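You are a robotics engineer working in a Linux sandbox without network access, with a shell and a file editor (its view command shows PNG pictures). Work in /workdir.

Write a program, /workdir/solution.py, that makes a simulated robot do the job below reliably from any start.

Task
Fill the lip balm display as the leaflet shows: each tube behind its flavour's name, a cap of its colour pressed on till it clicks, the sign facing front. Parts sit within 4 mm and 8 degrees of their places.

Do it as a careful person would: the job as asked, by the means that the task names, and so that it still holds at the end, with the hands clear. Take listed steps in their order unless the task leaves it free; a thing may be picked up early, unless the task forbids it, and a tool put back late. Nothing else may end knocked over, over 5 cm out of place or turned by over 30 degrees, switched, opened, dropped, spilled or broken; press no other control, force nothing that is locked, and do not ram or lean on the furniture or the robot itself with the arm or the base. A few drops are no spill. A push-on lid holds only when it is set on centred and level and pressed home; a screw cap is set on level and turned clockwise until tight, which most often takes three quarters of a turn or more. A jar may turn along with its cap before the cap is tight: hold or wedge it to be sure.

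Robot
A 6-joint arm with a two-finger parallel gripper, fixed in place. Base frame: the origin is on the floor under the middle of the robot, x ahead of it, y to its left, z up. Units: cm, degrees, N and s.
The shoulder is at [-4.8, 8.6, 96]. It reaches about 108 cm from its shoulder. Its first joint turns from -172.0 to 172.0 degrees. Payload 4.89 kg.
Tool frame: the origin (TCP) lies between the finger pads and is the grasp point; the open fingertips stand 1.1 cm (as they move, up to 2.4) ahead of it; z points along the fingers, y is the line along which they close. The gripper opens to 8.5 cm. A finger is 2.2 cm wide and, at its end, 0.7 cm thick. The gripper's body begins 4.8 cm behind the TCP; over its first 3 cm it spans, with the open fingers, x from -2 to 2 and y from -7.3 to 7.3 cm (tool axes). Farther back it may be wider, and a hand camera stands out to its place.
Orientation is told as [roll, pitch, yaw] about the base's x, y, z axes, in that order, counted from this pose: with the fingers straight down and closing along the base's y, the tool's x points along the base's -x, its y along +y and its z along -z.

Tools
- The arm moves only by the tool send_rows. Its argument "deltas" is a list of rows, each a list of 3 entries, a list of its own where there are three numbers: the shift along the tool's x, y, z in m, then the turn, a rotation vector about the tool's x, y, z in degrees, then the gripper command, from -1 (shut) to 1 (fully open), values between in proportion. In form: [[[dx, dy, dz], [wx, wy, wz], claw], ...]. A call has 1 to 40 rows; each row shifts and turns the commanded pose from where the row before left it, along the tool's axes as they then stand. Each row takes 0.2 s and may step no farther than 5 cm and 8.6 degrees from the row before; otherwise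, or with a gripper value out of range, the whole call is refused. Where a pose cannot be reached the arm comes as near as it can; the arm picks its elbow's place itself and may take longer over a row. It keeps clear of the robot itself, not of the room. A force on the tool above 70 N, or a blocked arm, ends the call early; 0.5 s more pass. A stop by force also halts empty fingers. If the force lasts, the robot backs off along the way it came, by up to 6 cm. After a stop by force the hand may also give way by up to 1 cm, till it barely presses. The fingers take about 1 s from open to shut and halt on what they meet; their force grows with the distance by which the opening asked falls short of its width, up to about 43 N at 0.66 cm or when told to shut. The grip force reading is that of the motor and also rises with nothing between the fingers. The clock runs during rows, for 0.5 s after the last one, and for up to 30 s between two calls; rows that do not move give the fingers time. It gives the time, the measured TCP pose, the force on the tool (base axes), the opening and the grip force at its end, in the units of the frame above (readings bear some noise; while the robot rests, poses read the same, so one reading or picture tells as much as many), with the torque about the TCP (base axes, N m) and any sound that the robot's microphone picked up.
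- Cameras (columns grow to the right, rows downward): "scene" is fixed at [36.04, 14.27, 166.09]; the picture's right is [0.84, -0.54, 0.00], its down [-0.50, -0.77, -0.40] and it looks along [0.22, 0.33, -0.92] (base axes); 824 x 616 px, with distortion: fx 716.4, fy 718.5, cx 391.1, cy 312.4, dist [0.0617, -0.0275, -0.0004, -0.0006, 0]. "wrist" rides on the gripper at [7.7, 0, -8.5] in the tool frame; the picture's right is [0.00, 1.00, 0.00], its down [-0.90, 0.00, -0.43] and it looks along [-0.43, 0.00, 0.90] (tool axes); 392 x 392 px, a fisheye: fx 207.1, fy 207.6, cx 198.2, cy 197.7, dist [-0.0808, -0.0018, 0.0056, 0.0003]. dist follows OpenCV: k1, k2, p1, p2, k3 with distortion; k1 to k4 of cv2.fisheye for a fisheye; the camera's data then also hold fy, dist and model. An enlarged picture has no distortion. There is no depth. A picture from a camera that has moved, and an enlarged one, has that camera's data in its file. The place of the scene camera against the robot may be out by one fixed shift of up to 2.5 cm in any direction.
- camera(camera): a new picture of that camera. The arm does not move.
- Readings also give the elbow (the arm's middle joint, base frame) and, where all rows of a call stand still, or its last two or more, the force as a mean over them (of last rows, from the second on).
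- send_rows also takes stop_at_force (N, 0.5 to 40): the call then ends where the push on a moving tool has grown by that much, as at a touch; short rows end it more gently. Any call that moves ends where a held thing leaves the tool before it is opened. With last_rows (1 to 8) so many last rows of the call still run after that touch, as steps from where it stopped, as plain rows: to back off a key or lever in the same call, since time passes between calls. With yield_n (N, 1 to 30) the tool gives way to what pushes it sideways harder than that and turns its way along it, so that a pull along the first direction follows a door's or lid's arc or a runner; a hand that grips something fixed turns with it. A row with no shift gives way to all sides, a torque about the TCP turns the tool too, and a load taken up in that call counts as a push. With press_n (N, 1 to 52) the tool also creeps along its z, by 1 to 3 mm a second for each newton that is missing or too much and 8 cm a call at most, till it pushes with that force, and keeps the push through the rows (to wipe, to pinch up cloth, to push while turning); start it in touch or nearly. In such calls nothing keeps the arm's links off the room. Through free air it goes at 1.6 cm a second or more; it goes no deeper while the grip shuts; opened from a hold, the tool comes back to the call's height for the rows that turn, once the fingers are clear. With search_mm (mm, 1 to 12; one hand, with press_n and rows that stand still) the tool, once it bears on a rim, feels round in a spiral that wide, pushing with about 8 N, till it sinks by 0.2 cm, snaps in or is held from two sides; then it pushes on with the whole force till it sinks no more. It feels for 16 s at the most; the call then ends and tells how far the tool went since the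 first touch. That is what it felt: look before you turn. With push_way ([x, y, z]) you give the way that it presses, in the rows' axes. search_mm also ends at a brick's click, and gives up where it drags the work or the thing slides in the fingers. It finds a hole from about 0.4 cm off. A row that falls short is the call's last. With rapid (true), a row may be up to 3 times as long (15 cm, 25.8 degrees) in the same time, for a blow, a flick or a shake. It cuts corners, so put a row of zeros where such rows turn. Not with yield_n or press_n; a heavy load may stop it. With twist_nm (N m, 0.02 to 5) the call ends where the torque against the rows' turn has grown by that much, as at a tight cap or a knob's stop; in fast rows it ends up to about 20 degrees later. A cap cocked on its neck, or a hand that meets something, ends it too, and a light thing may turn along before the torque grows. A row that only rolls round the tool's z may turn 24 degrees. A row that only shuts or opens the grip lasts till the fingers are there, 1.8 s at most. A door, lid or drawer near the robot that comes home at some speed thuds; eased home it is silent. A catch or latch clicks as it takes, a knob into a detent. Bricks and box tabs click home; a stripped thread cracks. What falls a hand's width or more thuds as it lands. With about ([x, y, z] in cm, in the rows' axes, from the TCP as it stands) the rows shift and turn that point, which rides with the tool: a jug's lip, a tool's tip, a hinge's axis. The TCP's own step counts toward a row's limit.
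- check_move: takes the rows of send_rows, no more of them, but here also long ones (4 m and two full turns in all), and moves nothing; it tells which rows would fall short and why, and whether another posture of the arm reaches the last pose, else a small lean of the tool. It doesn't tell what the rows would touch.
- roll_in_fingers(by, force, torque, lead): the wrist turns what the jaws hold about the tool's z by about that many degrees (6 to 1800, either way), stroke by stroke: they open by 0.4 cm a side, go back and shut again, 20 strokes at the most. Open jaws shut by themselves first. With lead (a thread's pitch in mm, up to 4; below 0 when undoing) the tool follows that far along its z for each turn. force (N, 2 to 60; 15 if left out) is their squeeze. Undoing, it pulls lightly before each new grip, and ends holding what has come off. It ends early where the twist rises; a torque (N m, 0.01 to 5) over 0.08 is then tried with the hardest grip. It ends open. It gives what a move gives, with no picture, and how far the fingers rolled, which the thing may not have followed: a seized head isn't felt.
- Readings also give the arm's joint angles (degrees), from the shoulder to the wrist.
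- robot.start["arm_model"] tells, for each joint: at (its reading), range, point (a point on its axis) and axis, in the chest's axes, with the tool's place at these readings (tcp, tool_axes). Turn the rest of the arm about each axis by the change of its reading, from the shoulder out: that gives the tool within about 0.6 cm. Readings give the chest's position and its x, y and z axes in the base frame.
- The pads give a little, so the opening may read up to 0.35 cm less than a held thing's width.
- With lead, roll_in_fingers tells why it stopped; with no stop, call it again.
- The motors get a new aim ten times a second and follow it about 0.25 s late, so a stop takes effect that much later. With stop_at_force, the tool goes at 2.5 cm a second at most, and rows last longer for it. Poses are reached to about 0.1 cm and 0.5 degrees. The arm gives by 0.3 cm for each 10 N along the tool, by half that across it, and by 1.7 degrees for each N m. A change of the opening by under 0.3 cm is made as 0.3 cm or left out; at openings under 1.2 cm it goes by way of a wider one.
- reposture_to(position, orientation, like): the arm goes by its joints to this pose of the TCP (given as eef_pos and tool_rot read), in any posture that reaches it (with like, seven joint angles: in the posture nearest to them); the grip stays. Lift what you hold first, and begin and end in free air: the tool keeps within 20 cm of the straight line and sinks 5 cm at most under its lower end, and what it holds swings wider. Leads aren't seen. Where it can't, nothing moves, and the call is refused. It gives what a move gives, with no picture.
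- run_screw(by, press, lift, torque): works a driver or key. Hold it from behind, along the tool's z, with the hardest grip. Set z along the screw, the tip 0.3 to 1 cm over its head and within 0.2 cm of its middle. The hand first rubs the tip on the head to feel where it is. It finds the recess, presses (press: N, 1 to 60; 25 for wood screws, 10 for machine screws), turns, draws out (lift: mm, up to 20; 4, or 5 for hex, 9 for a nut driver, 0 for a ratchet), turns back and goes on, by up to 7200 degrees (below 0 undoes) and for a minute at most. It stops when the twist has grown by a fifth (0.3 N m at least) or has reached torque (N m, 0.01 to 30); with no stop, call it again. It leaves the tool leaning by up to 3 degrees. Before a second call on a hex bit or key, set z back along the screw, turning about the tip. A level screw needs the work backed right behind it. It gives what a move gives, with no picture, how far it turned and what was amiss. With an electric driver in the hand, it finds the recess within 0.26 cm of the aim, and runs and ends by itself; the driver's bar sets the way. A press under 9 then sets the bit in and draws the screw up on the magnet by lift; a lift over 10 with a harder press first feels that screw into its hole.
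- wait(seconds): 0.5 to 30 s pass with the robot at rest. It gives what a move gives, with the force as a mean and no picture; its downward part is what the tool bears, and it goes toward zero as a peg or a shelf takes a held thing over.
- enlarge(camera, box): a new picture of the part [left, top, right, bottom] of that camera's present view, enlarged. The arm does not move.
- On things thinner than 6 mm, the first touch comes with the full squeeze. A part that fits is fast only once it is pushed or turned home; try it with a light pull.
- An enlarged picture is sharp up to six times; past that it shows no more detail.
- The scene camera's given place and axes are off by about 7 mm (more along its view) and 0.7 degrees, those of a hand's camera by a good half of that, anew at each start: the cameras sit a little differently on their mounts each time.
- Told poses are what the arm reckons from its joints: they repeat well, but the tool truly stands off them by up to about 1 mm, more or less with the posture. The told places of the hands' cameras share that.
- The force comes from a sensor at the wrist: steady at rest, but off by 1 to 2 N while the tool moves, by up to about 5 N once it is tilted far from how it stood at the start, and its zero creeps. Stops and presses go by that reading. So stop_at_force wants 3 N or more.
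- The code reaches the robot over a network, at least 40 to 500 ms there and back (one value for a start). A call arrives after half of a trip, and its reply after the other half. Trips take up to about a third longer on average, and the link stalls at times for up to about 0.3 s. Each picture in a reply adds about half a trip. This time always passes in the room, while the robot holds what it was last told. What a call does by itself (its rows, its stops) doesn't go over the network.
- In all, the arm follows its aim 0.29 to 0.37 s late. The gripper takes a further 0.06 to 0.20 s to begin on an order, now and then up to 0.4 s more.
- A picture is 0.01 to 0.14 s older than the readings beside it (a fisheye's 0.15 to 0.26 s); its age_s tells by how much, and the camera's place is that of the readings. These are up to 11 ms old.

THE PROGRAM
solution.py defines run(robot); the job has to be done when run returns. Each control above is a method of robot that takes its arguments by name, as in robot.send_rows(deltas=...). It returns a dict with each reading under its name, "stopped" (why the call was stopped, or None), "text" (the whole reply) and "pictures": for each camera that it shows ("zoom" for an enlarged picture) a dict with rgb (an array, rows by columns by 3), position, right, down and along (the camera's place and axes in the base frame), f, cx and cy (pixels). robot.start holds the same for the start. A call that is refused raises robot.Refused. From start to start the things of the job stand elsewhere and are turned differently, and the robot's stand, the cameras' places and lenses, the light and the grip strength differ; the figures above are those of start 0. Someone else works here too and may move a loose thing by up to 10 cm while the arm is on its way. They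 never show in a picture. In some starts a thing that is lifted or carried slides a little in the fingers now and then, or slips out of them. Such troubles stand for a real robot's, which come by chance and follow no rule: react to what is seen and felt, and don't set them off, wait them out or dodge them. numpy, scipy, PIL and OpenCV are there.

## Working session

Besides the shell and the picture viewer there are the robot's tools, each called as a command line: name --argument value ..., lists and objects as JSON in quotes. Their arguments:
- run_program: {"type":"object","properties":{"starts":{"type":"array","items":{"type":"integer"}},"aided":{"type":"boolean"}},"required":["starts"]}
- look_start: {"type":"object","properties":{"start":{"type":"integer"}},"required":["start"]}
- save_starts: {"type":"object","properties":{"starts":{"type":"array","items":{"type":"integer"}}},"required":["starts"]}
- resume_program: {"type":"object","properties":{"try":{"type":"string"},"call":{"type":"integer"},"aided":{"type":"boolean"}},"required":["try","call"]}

Start 0 reads:
time_s: 0.0
eef_pos: [24.91, 45.24, 104.11]
tool_rot: [0.0, -0.1, 0.1]
contact_force: [0.0, 0.0, 0.0]
ft_torque: [0.0, 0.0, 0.0]
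opening: 8.53
gripper_force: 0.0
joint angles: [51.5, -0.9, 0.0, 106.0, 105.1, 90.0, 51.4]
elbow: [5.0, -0.1, 138.5]
chest position: [-0.01, 0.0, 95.99]
chest axes: [[1.0, 0.0004, 0.0], [-0.0004, 1.0, 0.0], [0.0, 0.0, 1.0]]
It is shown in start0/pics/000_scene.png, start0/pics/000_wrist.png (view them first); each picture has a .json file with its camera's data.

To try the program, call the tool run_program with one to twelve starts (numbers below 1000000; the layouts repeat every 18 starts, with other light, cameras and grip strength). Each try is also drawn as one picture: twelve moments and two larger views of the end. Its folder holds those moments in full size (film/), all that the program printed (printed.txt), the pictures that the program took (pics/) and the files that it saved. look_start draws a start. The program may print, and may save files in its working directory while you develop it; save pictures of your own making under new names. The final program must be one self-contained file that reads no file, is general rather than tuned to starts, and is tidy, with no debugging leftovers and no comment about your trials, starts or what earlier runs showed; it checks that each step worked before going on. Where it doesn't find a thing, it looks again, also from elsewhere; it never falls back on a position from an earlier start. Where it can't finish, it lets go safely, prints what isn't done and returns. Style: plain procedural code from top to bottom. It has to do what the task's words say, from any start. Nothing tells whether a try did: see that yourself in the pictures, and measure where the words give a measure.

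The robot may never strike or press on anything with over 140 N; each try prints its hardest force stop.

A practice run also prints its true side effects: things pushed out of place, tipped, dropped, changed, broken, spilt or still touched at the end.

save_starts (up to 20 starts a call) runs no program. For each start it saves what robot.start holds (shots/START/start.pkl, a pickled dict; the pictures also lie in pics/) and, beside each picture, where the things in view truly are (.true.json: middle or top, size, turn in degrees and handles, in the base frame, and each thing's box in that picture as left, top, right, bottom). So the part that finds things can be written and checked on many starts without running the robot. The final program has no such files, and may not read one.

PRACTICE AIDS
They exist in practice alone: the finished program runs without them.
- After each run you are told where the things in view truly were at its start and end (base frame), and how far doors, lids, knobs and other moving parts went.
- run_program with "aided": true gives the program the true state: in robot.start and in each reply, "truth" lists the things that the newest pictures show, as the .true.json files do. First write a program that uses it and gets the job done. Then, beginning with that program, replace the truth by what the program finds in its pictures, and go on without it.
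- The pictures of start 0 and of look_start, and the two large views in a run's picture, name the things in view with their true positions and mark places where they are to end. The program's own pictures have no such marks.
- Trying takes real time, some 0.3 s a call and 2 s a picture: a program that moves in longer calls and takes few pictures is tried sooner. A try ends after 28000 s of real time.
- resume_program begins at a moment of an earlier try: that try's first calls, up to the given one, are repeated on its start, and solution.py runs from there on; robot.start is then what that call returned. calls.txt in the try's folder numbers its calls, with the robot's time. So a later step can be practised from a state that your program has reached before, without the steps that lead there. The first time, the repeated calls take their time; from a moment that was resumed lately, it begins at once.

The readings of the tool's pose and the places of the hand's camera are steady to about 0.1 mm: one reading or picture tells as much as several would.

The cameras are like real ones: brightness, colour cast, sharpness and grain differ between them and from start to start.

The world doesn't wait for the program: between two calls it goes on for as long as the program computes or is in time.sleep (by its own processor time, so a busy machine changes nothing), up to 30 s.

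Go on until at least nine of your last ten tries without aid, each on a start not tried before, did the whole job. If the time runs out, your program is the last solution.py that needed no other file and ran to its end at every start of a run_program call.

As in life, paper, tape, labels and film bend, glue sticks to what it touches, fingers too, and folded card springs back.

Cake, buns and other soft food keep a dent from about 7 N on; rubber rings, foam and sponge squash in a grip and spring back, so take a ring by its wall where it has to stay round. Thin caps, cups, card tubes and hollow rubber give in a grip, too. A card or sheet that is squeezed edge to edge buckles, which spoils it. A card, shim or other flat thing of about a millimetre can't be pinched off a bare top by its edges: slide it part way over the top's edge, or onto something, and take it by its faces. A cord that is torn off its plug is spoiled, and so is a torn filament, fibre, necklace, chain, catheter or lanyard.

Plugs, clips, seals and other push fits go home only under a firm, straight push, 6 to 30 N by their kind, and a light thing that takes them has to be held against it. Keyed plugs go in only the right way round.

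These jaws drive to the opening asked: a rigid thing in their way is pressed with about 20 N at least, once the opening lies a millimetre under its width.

```bash
cd /workdir; ls -laR . | head -50; cat start0/pics/*.json; nproc; free -g; python3 -V; pip list 2>/dev/null | head -50
```

```text
.:
total 16
drwxr-xr-x  4 agent agent 4096 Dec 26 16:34 .
drwxr-xr-x 22 root  root  4096 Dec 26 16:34 ..
drwxr-xr-x  2 agent agent 4096 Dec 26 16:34 pics
drwxr-xr-x  3 agent agent 4096 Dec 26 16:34 start0

./pics:
total 8
drwxr-xr-x 2 agent agent 4096 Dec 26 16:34 .
drwxr-xr-x 4 agent agent 4096 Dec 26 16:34 ..

./start0:
total 12
drwxr-xr-x 3 agent agent 4096 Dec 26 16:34 .
drwxr-xr-x 4 agent agent 4096 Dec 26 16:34 ..
drwxr-xr-x 2 agent agent 4096 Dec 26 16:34 pics

./start0/pics:
total 920
drwxr-xr-x 2 agent agent   4096 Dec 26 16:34 .
drwxr-xr-x 3 agent agent   4096 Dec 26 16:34 ..
-rw-r--r-- 1 agent agent    276 Jan  1  1970 000_scene.json
-rw-r--r-- 1 agent agent 699928 Jan  1  1970 000_scene.png
-rw-r--r-- 1 agent agent    268 Jan  1  1970 000_wrist.json
-rw-r--r-- 1 agent agent 224889 Jan  1  1970 000_wrist.png
{"position": [36.04, 14.27, 166.09], "right": [0.8392, -0.5438, 0.0], "down": [-0.4994, -0.7707, -0.3958], "along": [0.2153, 0.3322, -0.9183], "f": 716.4, "cx": 391.1, "cy": 312.4, "fy": 718.5, "dist": [0.0617, -0.0275, -0.0004, -0.0006, 0], "model": "radial", "age_s": 0.081}{"position": [17.19, 45.3, 112.5], "right": [-0.0011, 1.0, 0.0002], "down": [0.9023, 0.0009, 0.4311], "along": [0.4311, 0.0007, -0.9023], "f": 207.1, "cx": 198.2, "cy": 197.7, "fy": 207.6, "dist": [-0.0808, -0.0018, 0.0056, 0.0003], "model": "fisheye", "age_s": 0.253}2
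               total        used        free      shared  buff/cache   available
Mem:               3           0           3           0           0           3
Swap:              0           0           0
Python 3.13.15
```

View /workdir/start0/pics/000_scene.png

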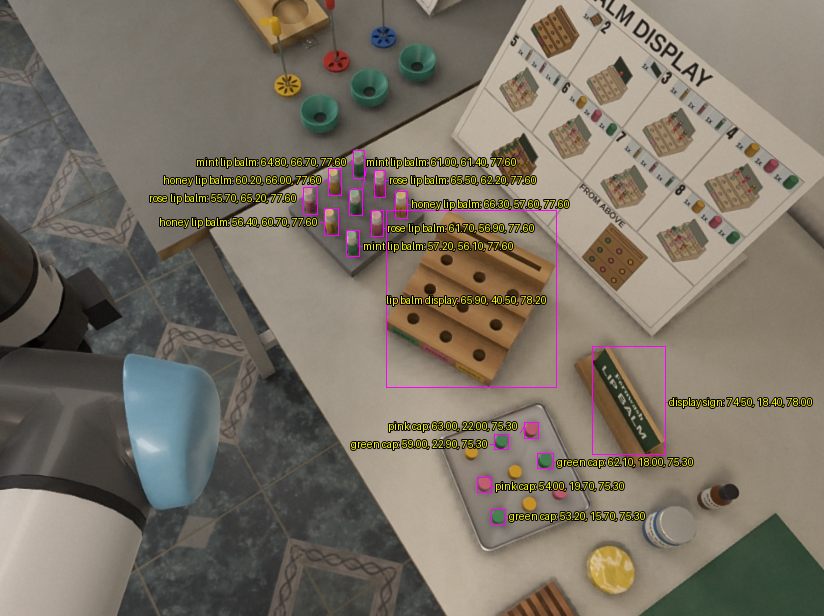

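View /workdir/start0/pics/000_wrist.png

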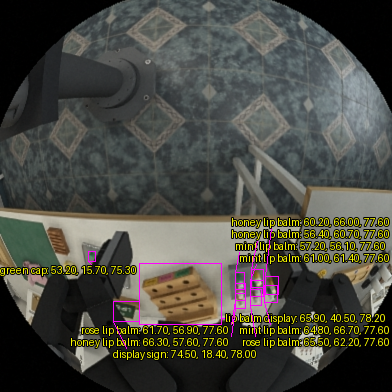

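save_starts --starts '[0,1,2,3,4,5,6,7,8,9,10,11,12,13,14,15,16,17]'

```text
shots/0: start.pkl, pics/000_scene.true.json, pics/000_wrist.true.json
shots/1: start.pkl, pics/000_scene.true.json, pics/000_wrist.true.json
shots/2: start.pkl, pics/000_scene.true.json, pics/000_wrist.true.json
shots/3: start.pkl, pics/000_scene.true.json, pics/000_wrist.true.json
shots/4: start.pkl, pics/000_scene.true.json, pics/000_wrist.true.json
shots/5: start.pkl, pics/000_scene.true.json, pics/000_wrist.true.json
shots/6: start.pkl, pics/000_scene.true.json, pics/000_wrist.true.json
shots/7: start.pkl, pics/000_scene.true.json, pics/000_wrist.true.json
shots/8: start.pkl, pics/000_scene.true.json, pics/000_wrist.true.json
shots/9: start.pkl, pics/000_scene.true.json, pics/000_wrist.true.json
shots/10: start.pkl, pics/000_scene.true.json, pics/000_wrist.true.json
shots/11: start.pkl, pics/000_scene.true.json, pics/000_wrist.true.json
shots/12: start.pkl, pics/000_scene.true.json, pics/000_wrist.true.json
shots/13: start.pkl, pics/000_scene.true.json, pics/000_wrist.true.json
shots/14: start.pkl, pics/000_scene.true.json, pics/000_wrist.true.json
shots/15: start.pkl, pics/000_scene.true.json, pics/000_wrist.true.json
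shots/16: start.pkl, pics/000_scene.true.json, pics/000_wrist.true.json
shots/17: start.pkl, pics/000_scene.true.json, pics/000_wrist.true.json
```

look_start --start 1

```text
time_s: 0.0
eef_pos: [55.92, -3.89, 110.32]
tool_rot: [0.0, 0.0, 0.1]
contact_force: [0.0, 0.0, 0.0]
ft_torque: [0.0, 0.0, 0.0]
opening: 8.51
gripper_force: 0.0
joint angles: [-20.0, -1.0, 0.0, 96.8, 95.8, 90.0, -20.0]
elbow: [5.48, 0.88, 138.5]
chest position: [-0.01, 0.0, 96.01]
chest axes: [[1.0, 0.0004, 0.0], [-0.0004, 1.0, 0.0], [0.0, 0.0, 1.0]]
pictures: runs/002_start1/pics/000_scene.png, runs/002_start1/pics/000_wrist.png
```

```bash
cd /workdir; ls -R shots/0 runs; cat shots/0/pics/000_scene.true.json; echo; python3 -c "
import pickle
s=pickle.load(open('shots/0/start.pkl','rb'))
for k,v in s.items():
    if k=='pictures':
        for c,p in v.items():
            print(c,{a:(b if a!='rgb' else b.shape) for a,b in p.items()})
    else: print(k,v)
"; python3 -c "import numpy,scipy,cv2,PIL;print(numpy.__version__,scipy.__version__,cv2.__version__,PIL.__version__)"; python3 -c "import matplotlib"
```

```text
runs:
002_start1

runs/002_start1:
pics

runs/002_start1/pics:
000_scene.json
000_scene.png
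000_wrist.json
000_wrist.png

shots/0:
pics
start.pkl

shots/0/pics:
000_scene.json
000_scene.png
000_scene.true.json
000_wrist.json
000_wrist.png
000_wrist.true.json
{"time_s": 0.0, "things": [{"name": "lip balm display", "centre": [65.9, 40.5, 78.2], "size": [16.0, 16.2, 8.5], "yaw": -64.0, "tilt": 0, "foot_top_z": [74.0, 82.5], "box": [386, 210, 556, 387]}, {"name": "mint lip balm", "centre": [61.0, 61.4, 77.6], "size": [1.5, 1.5, 6.2], "yaw": -81.0, "tilt": 0, "foot_top_z": [74.5, 80.7], "box": [349, 189, 362, 215]}, {"name": "mint lip balm", "centre": [57.2, 56.1, 77.6], "size": [1.5, 1.5, 6.2], "yaw": -31.0, "tilt": 0, "foot_top_z": [74.5, 80.7], "box": [346, 230, 359, 256]}, {"name": "mint lip balm", "centre": [64.8, 66.7, 77.6], "size": [1.5, 1.5, 6.2], "yaw": 19.0, "tilt": 0, "foot_top_z": [74.5, 80.7], "box": [353, 150, 364, 178]}, {"name": "rose lip balm", "centre": [55.7, 65.2, 77.6], "size": [1.5, 1.5, 6.2], "yaw": -81.0, "tilt": 0, "foot_top_z": [74.5, 80.7], "box": [303, 187, 317, 214]}, {"name": "rose lip balm", "centre": [61.7, 56.9, 77.6], "size": [1.5, 1.5, 6.2], "yaw": -31.0, "tilt": 0, "foot_top_z": [74.5, 80.7], "box": [371, 210, 383, 236]}, {"name": "rose lip balm", "centre": [65.5, 62.2, 77.6], "size": [1.5, 1.5, 6.2], "yaw": 19.0, "tilt": 0, "foot_top_z": [74.5, 80.7], "box": [374, 170, 385, 197]}, {"name": "honey lip balm", "centre": [56.4, 60.7, 77.6], "size": [1.5, 1.5, 6.2], "yaw": -81.0, "tilt": 0, "foot_top_z": [74.5, 80.7], "box": [324, 208, 338, 235]}, {"name": "honey lip balm", "centre": [60.2, 66.0, 77.6], "size": [1.5, 1.5, 6.2], "yaw": -31.0, "tilt": 0, "foot_top_z": [74.5, 80.7], "box": [328, 168, 341, 195]}, {"name": "honey lip balm", "centre": [66.3, 57.6, 77.6], "size": [1.5, 1.5, 6.2], "yaw": 19.0, "tilt": 0, "foot_top_z": [74.5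, 80.7], "box": [395, 191, 407, 218]}, {"name": "display sign", "centre": [74.5, 18.4, 78.0], "size": [13.0, 0.6, 7.0], "yaw": -99.0, "tilt": 0, "foot_top_z": [74.5, 81.5], "box": [592, 346, 665, 454]}, {"name": "green cap", "centre": [53.2, 15.7, 75.3], "size": [1.6, 1.6, 1.8], "yaw": -102.0, "tilt": 0, "foot_top_z": [74.4, 76.2], "box": [491, 509, 505, 524]}, {"name": "green cap", "centre": [59.0, 22.9, 75.3], "size": [1.6, 1.6, 1.8], "yaw": -102.0, "tilt": 0, "foot_top_z": [74.4, 76.2], "box": [494, 434, 508, 449]}, {"name": "green cap", "centre": [62.1, 18.0, 75.3], "size": [1.6, 1.6, 1.8], "yaw": -102.0, "tilt": 0, "foot_top_z": [74.4, 76.2], "box": [537, 453, 553, 468]}, {"name": "pink cap", "centre": [54.0, 19.7, 75.3], "size": [1.6, 1.6, 1.8], "yaw": -102.0, "tilt": 0, "foot_top_z": [74.4, 76.2], "box": [477, 477, 491, 492]}, {"name": "pink cap", "centre": [63.0, 22.0, 75.3], "size": [1.6, 1.6, 1.8], "yaw": -102.0, "tilt": 0, "foot_top_z": [74.4, 76.2], "box": [524, 422, 538, 438]}]}
stopped None
text time_s: 0.0
eef_pos: [24.91, 45.24, 104.11]
tool_rot: [0.0, -0.1, 0.1]
contact_force: [0.0, 0.0, 0.0]
ft_torque: [0.0, 0.0, 0.0]
opening: 8.53
gripper_force: 0.0
joint angles: [51.5, -0.9, 0.0, 106.0, 105.1, 90.0, 51.4]
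elbow: [5.0, -0.1, 138.5]
chest position: [-0.01, 0.0, 95.99]
chest axes: [[1.0, 0.0004, 0.0], [-0.0004, 1.0, 0.0], [0.0, 0.0, 1.0]]
time_s 0.0
eef_pos [24.91, 45.24, 104.11]
tool_rot [0.0, -0.1, 0.1]
contact_force [0.0, 0.0, 0.0]
ft_torque [0.0, 0.0, 0.0]
opening 8.53
gripper_force 0.0
joint angles [51.5, -0.9, 0.0, 106.0, 105.1, 90.0, 51.4]
elbow [5.0, -0.1, 138.5]
chest position [-0.01, 0.0, 95.99]
chest axes [[1.0, 0.0004, 0.0], [-0.0004, 1.0, 0.0], [0.0, 0.0, 1.0]]
scene {'position': array([ 36.04,  14.27, 166.09]), 'right': array([ 0.8392, -0.5438,  0.    ]), 'down': array([-0.4994, -0.7707, -0.3958]), 'along': array([ 0.2153,  0.3322, -0.9183]), 'f': 716.4, 'cx': 391.1, 'cy': 312.4, 'fy': 718.5, 'dist': array([ 0.0617, -0.0275, -0.0004, -0.0006,  0.    ]), 'model': 'radial', 'age_s': 0.081, 'rgb': (616, 824, 3)}
wrist {'position': array([ 17.19,  45.3 , 112.5 ]), 'right': array([-1.1e-03,  1.0e+00,  2.0e-04]), 'down': array([9.023e-01, 9.000e-04, 4.311e-01]), 'along': array([ 4.311e-01,  7.000e-04, -9.023e-01]), 'f': 207.1, 'cx': 198.2, 'cy': 197.7, 'fy': 207.6, 'dist': array([-0.0808, -0.0018,  0.0056,  0.0003]), 'model': 'fisheye', 'age_s': 0.253, 'rgb': (392, 392, 3)}
arm_model {'at': [51.46, -0.95, 0.0, 106.01, 105.12, 90.04, 51.39], 'range': [[-170.0, 170.0], [-95.0, 112.0], [0.0, 0.0], [2.0, 164.0], [-66.0, 273.0], [-170.0, 170.0], [-175.0, 175.0]], 'point': [[6.0, 0.0, 0.0], [-4.79, 8.6, 0.0], [-4.79, 8.6, 0.0], [5.02, -0.11, 42.49], [28.6, 29.5, 32.31], [18.66, 37.41, 32.31], [24.91, 45.23, 22.32]], 'axis': [[0.0, 0.0, 1.0], [-0.7822, 0.623, 0.0], [0.0, 0.0, 0.0], [-0.7822, 0.623, 0.0], [0.7822, -0.623, 0.0], [-0.623, -0.7822, -0.0009], [0.0011, 0.0003, -1.0]], 'slides': [False, False, False, False, False, False, False], 'tcp': [24.92, 45.24, 8.11], 'tool_axes':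 [[-1.0, -0.0013, -0.0011], [-0.0013, 1.0, 0.0003], [0.0011, 0.0003, -1.0]]}
2.3.5 1.16.1 4.12.0 12.3.0Traceback (most recent call last):
  File "<string>", line 1, in <module>
    import matplotlib
ModuleNotFoundError: No module named 'matplotlib'
```

View /workdir/runs/002_start1/pics/000_scene.png

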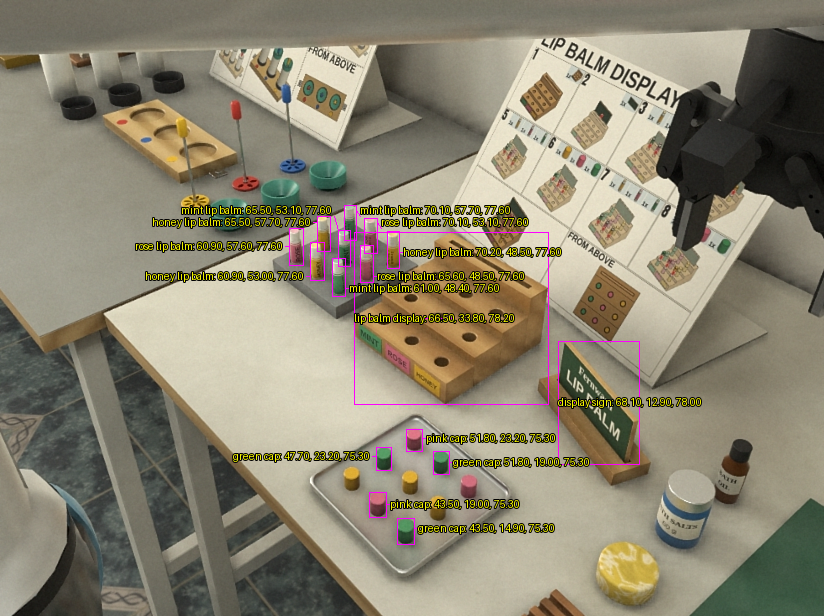

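```bash
cd /workdir; mkdir -p tmp; cat > tmp/mont.py <<'E'
import pickle,numpy as np,json
from PIL import Image,ImageDraw
for g in range(3):
    M=Image.new('RGB',(824*2,616*3))
    for i in range(6):
        k=g*6+i
        s=pickle.load(open(f'shots/{k}/start.pkl','rb'))
        im=Image.fromarray(s['pictures']['scene']['rgb'] if 'pictures' in s else s['scene']['rgb'])
        ImageDraw.Draw(im).text((5,5),str(k),fill=(255,0,0),font_size=30)
        M.paste(im,(824*(i%2),616*(i//2)))
    M.save(f'tmp/m{g}.jpg',quality=90)
for k in range(18):
    s=pickle.load(open(f'shots/{k}/start.pkl','rb'))
    t=json.load(open(f'shots/{k}/pics/000_scene.true.json'))['things']
    print(k,s['eef_pos'],s['tool_rot'],s['chest position'],s['pictures']['scene']['position'],s['pictures']['scene']['along'],s['pictures']['scene']['f'],s['pictures']['scene']['rgb'].shape,s['pictures']['wrist']['rgb'].shape,s['pictures']['wrist']['f'])
    for x in t:
        if 'display' in x['name']: print('   ',x)
    tb=np.array([x['centre'] for x in t if 'lip balm' in x['name'] and 'display' not in x['name']])
    cp=np.array([x['centre'] for x in t if 'cap' in x['name']])
    print('    tubes',len(tb),tb.mean(0).round(1) if len(tb) else None,'caps',len(cp),cp.mean(0).round(1) if len(cp) else None, set(x['name'] for x in t))
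E
python3 tmp/mont.py
```

```text
0 [24.91, 45.24, 104.11] [0.0, -0.1, 0.1] [-0.01, 0.0, 95.99] [ 36.04  14.27 166.09] [ 0.2153  0.3322 -0.9183] 716.4 (616, 824, 3) (392, 392, 3) 207.1
    {'name': 'lip balm display', 'centre': [65.9, 40.5, 78.2], 'size': [16.0, 16.2, 8.5], 'yaw': -64.0, 'tilt': 0, 'foot_top_z': [74.0, 82.5], 'box': [386, 210, 556, 387]}
    {'name': 'display sign', 'centre': [74.5, 18.4, 78.0], 'size': [13.0, 0.6, 7.0], 'yaw': -99.0, 'tilt': 0, 'foot_top_z': [74.5, 81.5], 'box': [592, 346, 665, 454]}
    tubes 9 [61.  61.4 77.6] caps 5 [58.3 19.7 75.3] {'green cap', 'mint lip balm', 'honey lip balm', 'rose lip balm', 'pink cap', 'display sign', 'lip balm display'}
1 [55.92, -3.89, 110.32] [0.0, 0.0, 0.1] [-0.01, 0.0, 96.01] [ 11.7  -22.67 139.79] [ 0.5075  0.6005 -0.6179] 840.5 (616, 824, 3) (392, 392, 3) 207.1
    {'name': 'lip balm display', 'centre': [66.5, 33.8, 78.2], 'size': [16.0, 16.2, 8.5], 'yaw': -89.0, 'tilt': 0, 'foot_top_z': [74.0, 82.5], 'box': [354, 232, 548, 404]}
    {'name': 'display sign', 'centre': [68.1, 12.9, 78.0], 'size': [13.0, 0.6, 7.0], 'yaw': -109.0, 'tilt': 0, 'foot_top_z': [74.5, 81.5], 'box': [558, 341, 639, 464]}
    tubes 9 [65.5 53.1 77.6] caps 5 [47.7 19.9 75.3] {'green cap', 'mint lip balm', 'honey lip balm', 'rose lip balm', 'pink cap', 'display sign', 'lip balm display'}
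2 [38.13, 34.96, 100.21] [0.0, 0.0, 0.0] [-0.0, 0.0, 95.99] [ 36.62  44.99 166.91] [ 0.3288 -0.08   -0.941 ] 791.0 (616, 824, 3) (392, 392, 3) 207.1
    {'name': 'lip balm display', 'centre': [70.6, 35.4, 78.2], 'size': [16.0, 16.2, 8.5], 'yaw': -104.0, 'tilt': 0, 'foot_top_z': [74.0, 82.5], 'box': [329, 218, 465, 369]}
    {'name': 'display sign', 'centre': [76.6, 15.1, 78.0], 'size': [13.0, 0.6, 7.0], 'yaw': -121.0, 'tilt': 0, 'foot_top_z': [74.5, 81.5], 'box': [490, 186, 603, 239]}
    tubes 9 [70.1 55.6 77.6] caps 5 [56.  14.5 75.3] {'green cap', 'mint lip balm', 'honey lip balm', 'rose lip balm', 'pink cap', 'display sign', 'lip balm display'}
3 [28.58, 45.4, 102.92] [0.0, 0.0, 0.0] [0.01, -0.01, 95.99] [ 30.76  28.42 174.28] [ 0.214   0.1101 -0.9706] 757.5 (616, 824, 3) (392, 392, 3) 207.1
    {'name': 'lip balm display', 'centre': [62.3, 34.6, 78.2], 'size': [16.0, 16.2, 8.5], 'yaw': 174.0, 'tilt': 0, 'foot_top_z': [74.0, 82.5], 'box': [367, 186, 534, 343]}
    {'name': 'display sign', 'centre': [64.8, 13.5, 78.0], 'size': [13.0, 0.6, 7.0], 'yaw': -113.0, 'tilt': 0, 'foot_top_z': [74.5, 81.5], 'box': [557, 267, 640, 352]}
    tubes 9 [43.2 48.2 77.6] caps 5 [44.3 16.1 75.3] {'green cap', 'mint lip balm', 'honey lip balm', 'rose lip balm', 'pink cap', 'display sign', 'lip balm display'}
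4 [20.31, 54.45, 106.86] [0.0, 0.0, 0.0] [-0.02, -0.01, 96.01] [ 45.35  50.87 177.47] [ 0.181   0.0483 -0.9823] 636.4 (616, 824, 3) (392, 392, 3) 207.1
    {'name': 'lip balm display', 'centre': [76.1, 49.5, 78.2], 'size': [16.0, 16.2, 8.5], 'yaw': -83.0, 'tilt': 0, 'foot_top_z': [74.0, 82.5], 'box': [391, 186, 508, 312]}
    {'name': 'display sign', 'centre': [77.9, 30.4, 78.0], 'size': [13.0, 0.6, 7.0], 'yaw': -106.0, 'tilt': 0, 'foot_top_z': [74.5, 81.5], 'box': [527, 243, 611, 297]}
    tubes 9 [67.3 67.5 77.6] caps 5 [58.  30.4 75.3] {'green cap', 'mint lip balm', 'honey lip balm', 'rose lip balm', 'pink cap', 'display sign', 'lip balm display'}
5 [63.77, -10.81, 102.57] [0.0, 0.0, 0.0] [0.01, -0.02, 96.0] [ 41.67   4.66 172.18] [ 0.1922  0.3493 -0.9171] 656.3 (616, 824, 3) (392, 392, 3) 207.1
    {'name': 'lip balm display', 'centre': [65.8, 41.1, 78.2], 'size': [16.0, 16.2, 8.5], 'yaw': -105.0, 'tilt': 0, 'foot_top_z': [74.0, 82.5], 'box': [351, 233, 479, 367]}
    {'name': 'display sign', 'centre': [73.2, 16.5, 78.0], 'size': [13.0, 0.6, 7.0], 'yaw': -105.0, 'tilt': 0, 'foot_top_z': [74.5, 81.5], 'box': [520, 365, 561, 462]}
    tubes 9 [66.9 61.4 77.6] caps 5 [53.9 19.5 75.3] {'green cap', 'mint lip balm', 'honey lip balm', 'rose lip balm', 'pink cap', 'display sign', 'lip balm display'}
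6 [54.14, 14.43, 102.39] [0.1, 0.0, 0.0] [-0.01, 0.01, 96.0] [ 12.26  11.24 154.25] [ 0.4545  0.4031 -0.7943] 780.4 (616, 824, 3) (392, 392, 3) 207.1
    {'name': 'lip balm display', 'centre': [64.3, 40.9, 78.2], 'size': [16.0, 16.2, 8.5], 'yaw': -110.0, 'tilt': 0, 'foot_top_z': [74.0, 82.5], 'box': [401, 203, 588, 382]}
    {'name': 'display sign', 'centre': [66.1, 19.1, 78.0], 'size': [13.0, 0.6, 7.0], 'yaw': -86.0, 'tilt': 0, 'foot_top_z': [74.5, 81.5], 'box': [595, 337, 715, 428]}
    tubes 9 [59.3 60.4 77.6] caps 5 [50.7 20.6 75.3] {'green cap', 'mint lip balm', 'honey lip balm', 'rose lip balm', 'pink cap', 'display sign', 'lip balm display'}
7 [50.45, 29.55, 106.37] [0.1, 0.0, 0.0] [-0.01, 0.02, 95.98] [ 34.25 -21.17 144.97] [ 0.2546  0.6866 -0.681 ] 817.9 (616, 824, 3) (392, 392, 3) 207.1
    {'name': 'lip balm display', 'centre': [66.2, 39.9, 78.2], 'size': [16.0, 16.2, 8.5], 'yaw': -77.0, 'tilt': 0, 'foot_top_z': [74.0, 82.5], 'box': [374, 250, 573, 435]}
    {'name': 'display sign', 'centre': [70.0, 17.1, 78.0], 'size': [13.0, 0.6, 7.0], 'yaw': -115.0, 'tilt': 0, 'foot_top_z': [74.5, 81.5], 'box': [585, 410, 616, 557]}
    tubes 9 [54.4 60.  77.6] caps 5 [53.7 20.6 75.3] {'green cap', 'mint lip balm', 'honey lip balm', 'rose lip balm', 'pink cap', 'display sign', 'lip balm display'}
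8 [52.96, 18.44, 108.91] [0.0, 0.0, 0.0] [-0.02, -0.0, 95.99] [ 36.79 -26.36 136.26] [ 0.3307  0.7508 -0.5718] 774.3 (616, 824, 3) (392, 392, 3) 207.1
    {'name': 'lip balm display', 'centre': [72.0, 39.3, 78.2], 'size': [16.0, 16.2, 8.5], 'yaw': -102.0, 'tilt': 0, 'foot_top_z': [74.0, 82.5], 'box': [355, 282, 518, 430]}
    {'name': 'display sign', 'centre': [84.9, 16.9, 78.0], 'size': [13.0, 0.6, 7.0], 'yaw': -118.0, 'tilt': 0, 'foot_top_z': [74.5, 81.5], 'box': [614, 380, 652, 507]}
    tubes 9 [64.7 59.3 77.6] caps 5 [67.7 20.1 75.3] {'green cap', 'mint lip balm', 'honey lip balm', 'rose lip balm', 'pink cap', 'display sign', 'lip balm display'}
9 [53.47, 16.82, 108.24] [0.0, 0.0, 0.2] [0.01, 0.01, 95.98] [ 12.55 -28.47 117.12] [ 0.4367  0.8384 -0.326 ] 788.0 (616, 824, 3) (392, 392, 3) 207.1
    {'name': 'lip balm display', 'centre': [65.8, 46.5, 78.2], 'size': [16.0, 16.2, 8.5], 'yaw': -80.0, 'tilt': 0, 'foot_top_z': [74.0, 82.5], 'box': [396, 314, 581, 447]}
    {'name': 'display sign', 'centre': [70.7, 21.2, 78.0], 'size': [13.0, 0.6, 7.0], 'yaw': -87.0, 'tilt': 0, 'foot_top_z': [74.5, 81.5], 'box': [615, 401, 730, 502]}
    tubes 9 [49.  65.6 77.6] caps 5 [49.7 26.6 75.3] {'green cap', 'mint lip balm', 'honey lip balm', 'rose lip balm', 'pink cap', 'display sign', 'lip balm display'}
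10 [45.63, 42.79, 110.0] [0.0, 0.0, 0.0] [0.0, -0.0, 95.99] [  7.34 -22.52 111.93] [ 0.4955  0.8254 -0.2704] 779.2 (616, 824, 3) (392, 392, 3) 207.1
    {'name': 'lip balm display', 'centre': [64.8, 48.5, 78.2], 'size': [16.0, 16.2, 8.5], 'yaw': -81.0, 'tilt': 0, 'foot_top_z': [74.0, 82.5], 'box': [402, 322, 589, 452]}
    {'name': 'display sign', 'centre': [70.2, 26.8, 78.0], 'size': [13.0, 0.6, 7.0], 'yaw': -107.0, 'tilt': 0, 'foot_top_z': [74.5, 81.5], 'box': [628, 385, 711, 488]}
    tubes 9 [49.4 68.8 77.6] caps 5 [52.5 27.9 75.3] {'green cap', 'mint lip balm', 'honey lip balm', 'rose lip balm', 'pink cap', 'display sign', 'lip balm display'}
11 [29.03, 38.15, 103.32] [0.0, 0.0, 0.1] [-0.01, -0.0, 96.01] [ 39.21  44.65 171.12] [ 0.2224  0.1099 -0.9687] 839.5 (616, 824, 3) (392, 392, 3) 207.1
    {'name': 'lip balm display', 'centre': [65.1, 45.7, 78.2], 'size': [16.0, 16.2, 8.5], 'yaw': -92.0, 'tilt': 0, 'foot_top_z': [74.0, 82.5], 'box': [398, 211, 596, 415]}
    {'name': 'display sign', 'centre': [67.0, 26.0, 78.0], 'size': [13.0, 0.6, 7.0], 'yaw': -73.0, 'tilt': 0, 'foot_top_z': [74.5, 81.5], 'box': [595, 359, 730, 393]}
    tubes 9 [55.9 64.9 77.6] caps 5 [52.  27.3 75.3] {'green cap', 'mint lip balm', 'honey lip balm', 'rose lip balm', 'pink cap', 'display sign', 'lip balm display'}
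12 [52.49, 34.85, 101.7] [0.0, 0.1, 0.2] [0.01, 0.0, 95.99] [  8.03  90.92 138.68] [ 0.4883 -0.6345 -0.5991] 844.2 (616, 824, 3) (392, 392, 3) 207.1
    {'name': 'lip balm display', 'centre': [62.0, 44.2, 78.2], 'size': [16.0, 16.2, 8.5], 'yaw': -88.0, 'tilt': 0, 'foot_top_z': [74.0, 82.5], 'box': [139, 283, 354, 472]}
    {'name': 'display sign', 'centre': [67.4, 25.7, 78.0], 'size': [13.0, 0.6, 7.0], 'yaw': -93.0, 'tilt': 0, 'foot_top_z': [74.5, 81.5], 'box': [284, 238, 359, 320]}
    tubes 9 [56.9 61.5 77.6] caps 5 [46.6 27.3 75.3] {'green cap', 'mint lip balm', 'honey lip balm', 'rose lip balm', 'pink cap', 'display sign', 'lip balm display'}
13 [55.22, 9.23, 104.73] [0.0, 0.0, 0.0] [0.0, -0.01, 95.99] [ 29.06 -40.05 110.98] [ 0.321   0.9032 -0.2849] 844.2 (616, 824, 3) (392, 392, 3) 207.1
    {'name': 'lip balm display', 'centre': [73.2, 43.1, 78.2], 'size': [16.0, 16.2, 8.5], 'yaw': -87.0, 'tilt': 0, 'foot_top_z': [74.0, 82.5], 'box': [416, 312, 610, 442]}
    {'name': 'display sign', 'centre': [72.2, 23.3, 78.0], 'size': [13.0, 0.6, 7.0], 'yaw': -64.0, 'tilt': 0, 'foot_top_z': [74.5, 81.5], 'box': [533, 389, 660, 490]}
    tubes 9 [54.1 61.4 77.6] caps 5 [54.6 21.7 75.3] {'green cap', 'mint lip balm', 'honey lip balm', 'rose lip balm', 'pink cap', 'display sign', 'lip balm display'}
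14 [23.61, 56.93, 107.27] [0.0, 0.0, 0.0] [-0.0, 0.02, 96.01] [ 31.17 -29.64 141.84] [ 0.3506  0.7013 -0.6207] 780.1 (616, 824, 3) (392, 392, 3) 207.1
    {'name': 'lip balm display', 'centre': [76.9, 34.7, 78.2], 'size': [16.0, 16.2, 8.5], 'yaw': 78.0, 'tilt': 0, 'foot_top_z': [74.0, 82.5], 'box': [402, 263, 560, 393]}
    {'name': 'display sign', 'centre': [80.1, 15.4, 78.0], 'size': [13.0, 0.6, 7.0], 'yaw': -109.0, 'tilt': 0, 'foot_top_z': [74.5, 81.5], 'box': [567, 348, 616, 466]}
    tubes 9 [59.9 54.9 77.6] caps 5 [58.9 15.2 75.3] {'green cap', 'mint lip balm', 'honey lip balm', 'rose lip balm', 'pink cap', 'display sign', 'lip balm display'}
15 [60.88, -3.54, 103.32] [-0.1, -0.1, 0.1] [0.0, -0.01, 96.0] [ 42.07 106.47 135.46] [ 0.2437 -0.774  -0.5844] 832.1 (616, 824, 3) (392, 392, 3) 207.1
    {'name': 'lip balm display', 'centre': [67.1, 40.9, 78.2], 'size': [16.0, 16.2, 8.5], 'yaw': -67.0, 'tilt': 0, 'foot_top_z': [74.0, 82.5], 'box': [268, 303, 431, 459]}
    {'name': 'display sign', 'centre': [79.4, 17.0, 78.0], 'size': [13.0, 0.6, 7.0], 'yaw': -102.0, 'tilt': 0, 'foot_top_z': [74.5, 81.5], 'box': [290, 208, 348, 289]}
    tubes 9 [64.4 61.4 77.6] caps 5 [62.7 18.8 75.3] {'green cap', 'mint lip balm', 'honey lip balm', 'rose lip balm', 'pink cap', 'display sign', 'lip balm display'}
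16 [53.74, 33.61, 103.6] [0.0, 0.0, 0.2] [0.01, 0.01, 96.0] [ 16.33 -31.95 144.58] [ 0.3054  0.732  -0.609 ] 844.2 (616, 824, 3) (392, 392, 3) 207.1
    {'name': 'lip balm display', 'centre': [64.1, 30.4, 78.2], 'size': [16.0, 16.2, 8.5], 'yaw': -90.0, 'tilt': 0, 'foot_top_z': [74.0, 82.5], 'box': [481, 282, 680, 452]}
    {'name': 'display sign', 'centre': [63.9, 10.9, 78.0], 'size': [13.0, 0.6, 7.0], 'yaw': -111.0, 'tilt': 0, 'foot_top_z': [74.5, 81.5], 'box': [652, 412, 708, 551]}
    tubes 9 [42.6 44.9 77.6] caps 5 [44.1 22.8 75.3] {'green cap', 'mint lip balm', 'honey lip balm', 'rose lip balm', 'pink cap', 'display sign', 'lip balm display'}
17 [37.52, 35.16, 100.11] [0.1, 0.0, 0.0] [0.02, -0.01, 95.99] [ 32.03 -14.55 144.67] [ 0.4538  0.5215 -0.7225] 689.0 (616, 824, 3) (392, 392, 3) 207.1
    {'name': 'lip balm display', 'centre': [69.6, 31.1, 78.2], 'size': [16.0, 16.2, 8.5], 'yaw': -98.0, 'tilt': 0, 'foot_top_z': [74.0, 82.5], 'box': [288, 268, 464, 444]}
    {'name': 'display sign', 'centre': [73.4, 9.2, 78.0], 'size': [13.0, 0.6, 7.0], 'yaw': -84.0, 'tilt': 0, 'foot_top_z': [74.5, 81.5], 'box': [475, 394, 581, 493]}
    tubes 9 [76.  50.2 77.6] caps 5 [60.4  9.7 75.3] {'green cap', 'mint lip balm', 'honey lip balm', 'rose lip balm', 'pink cap', 'display sign', 'lip balm display'}
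```

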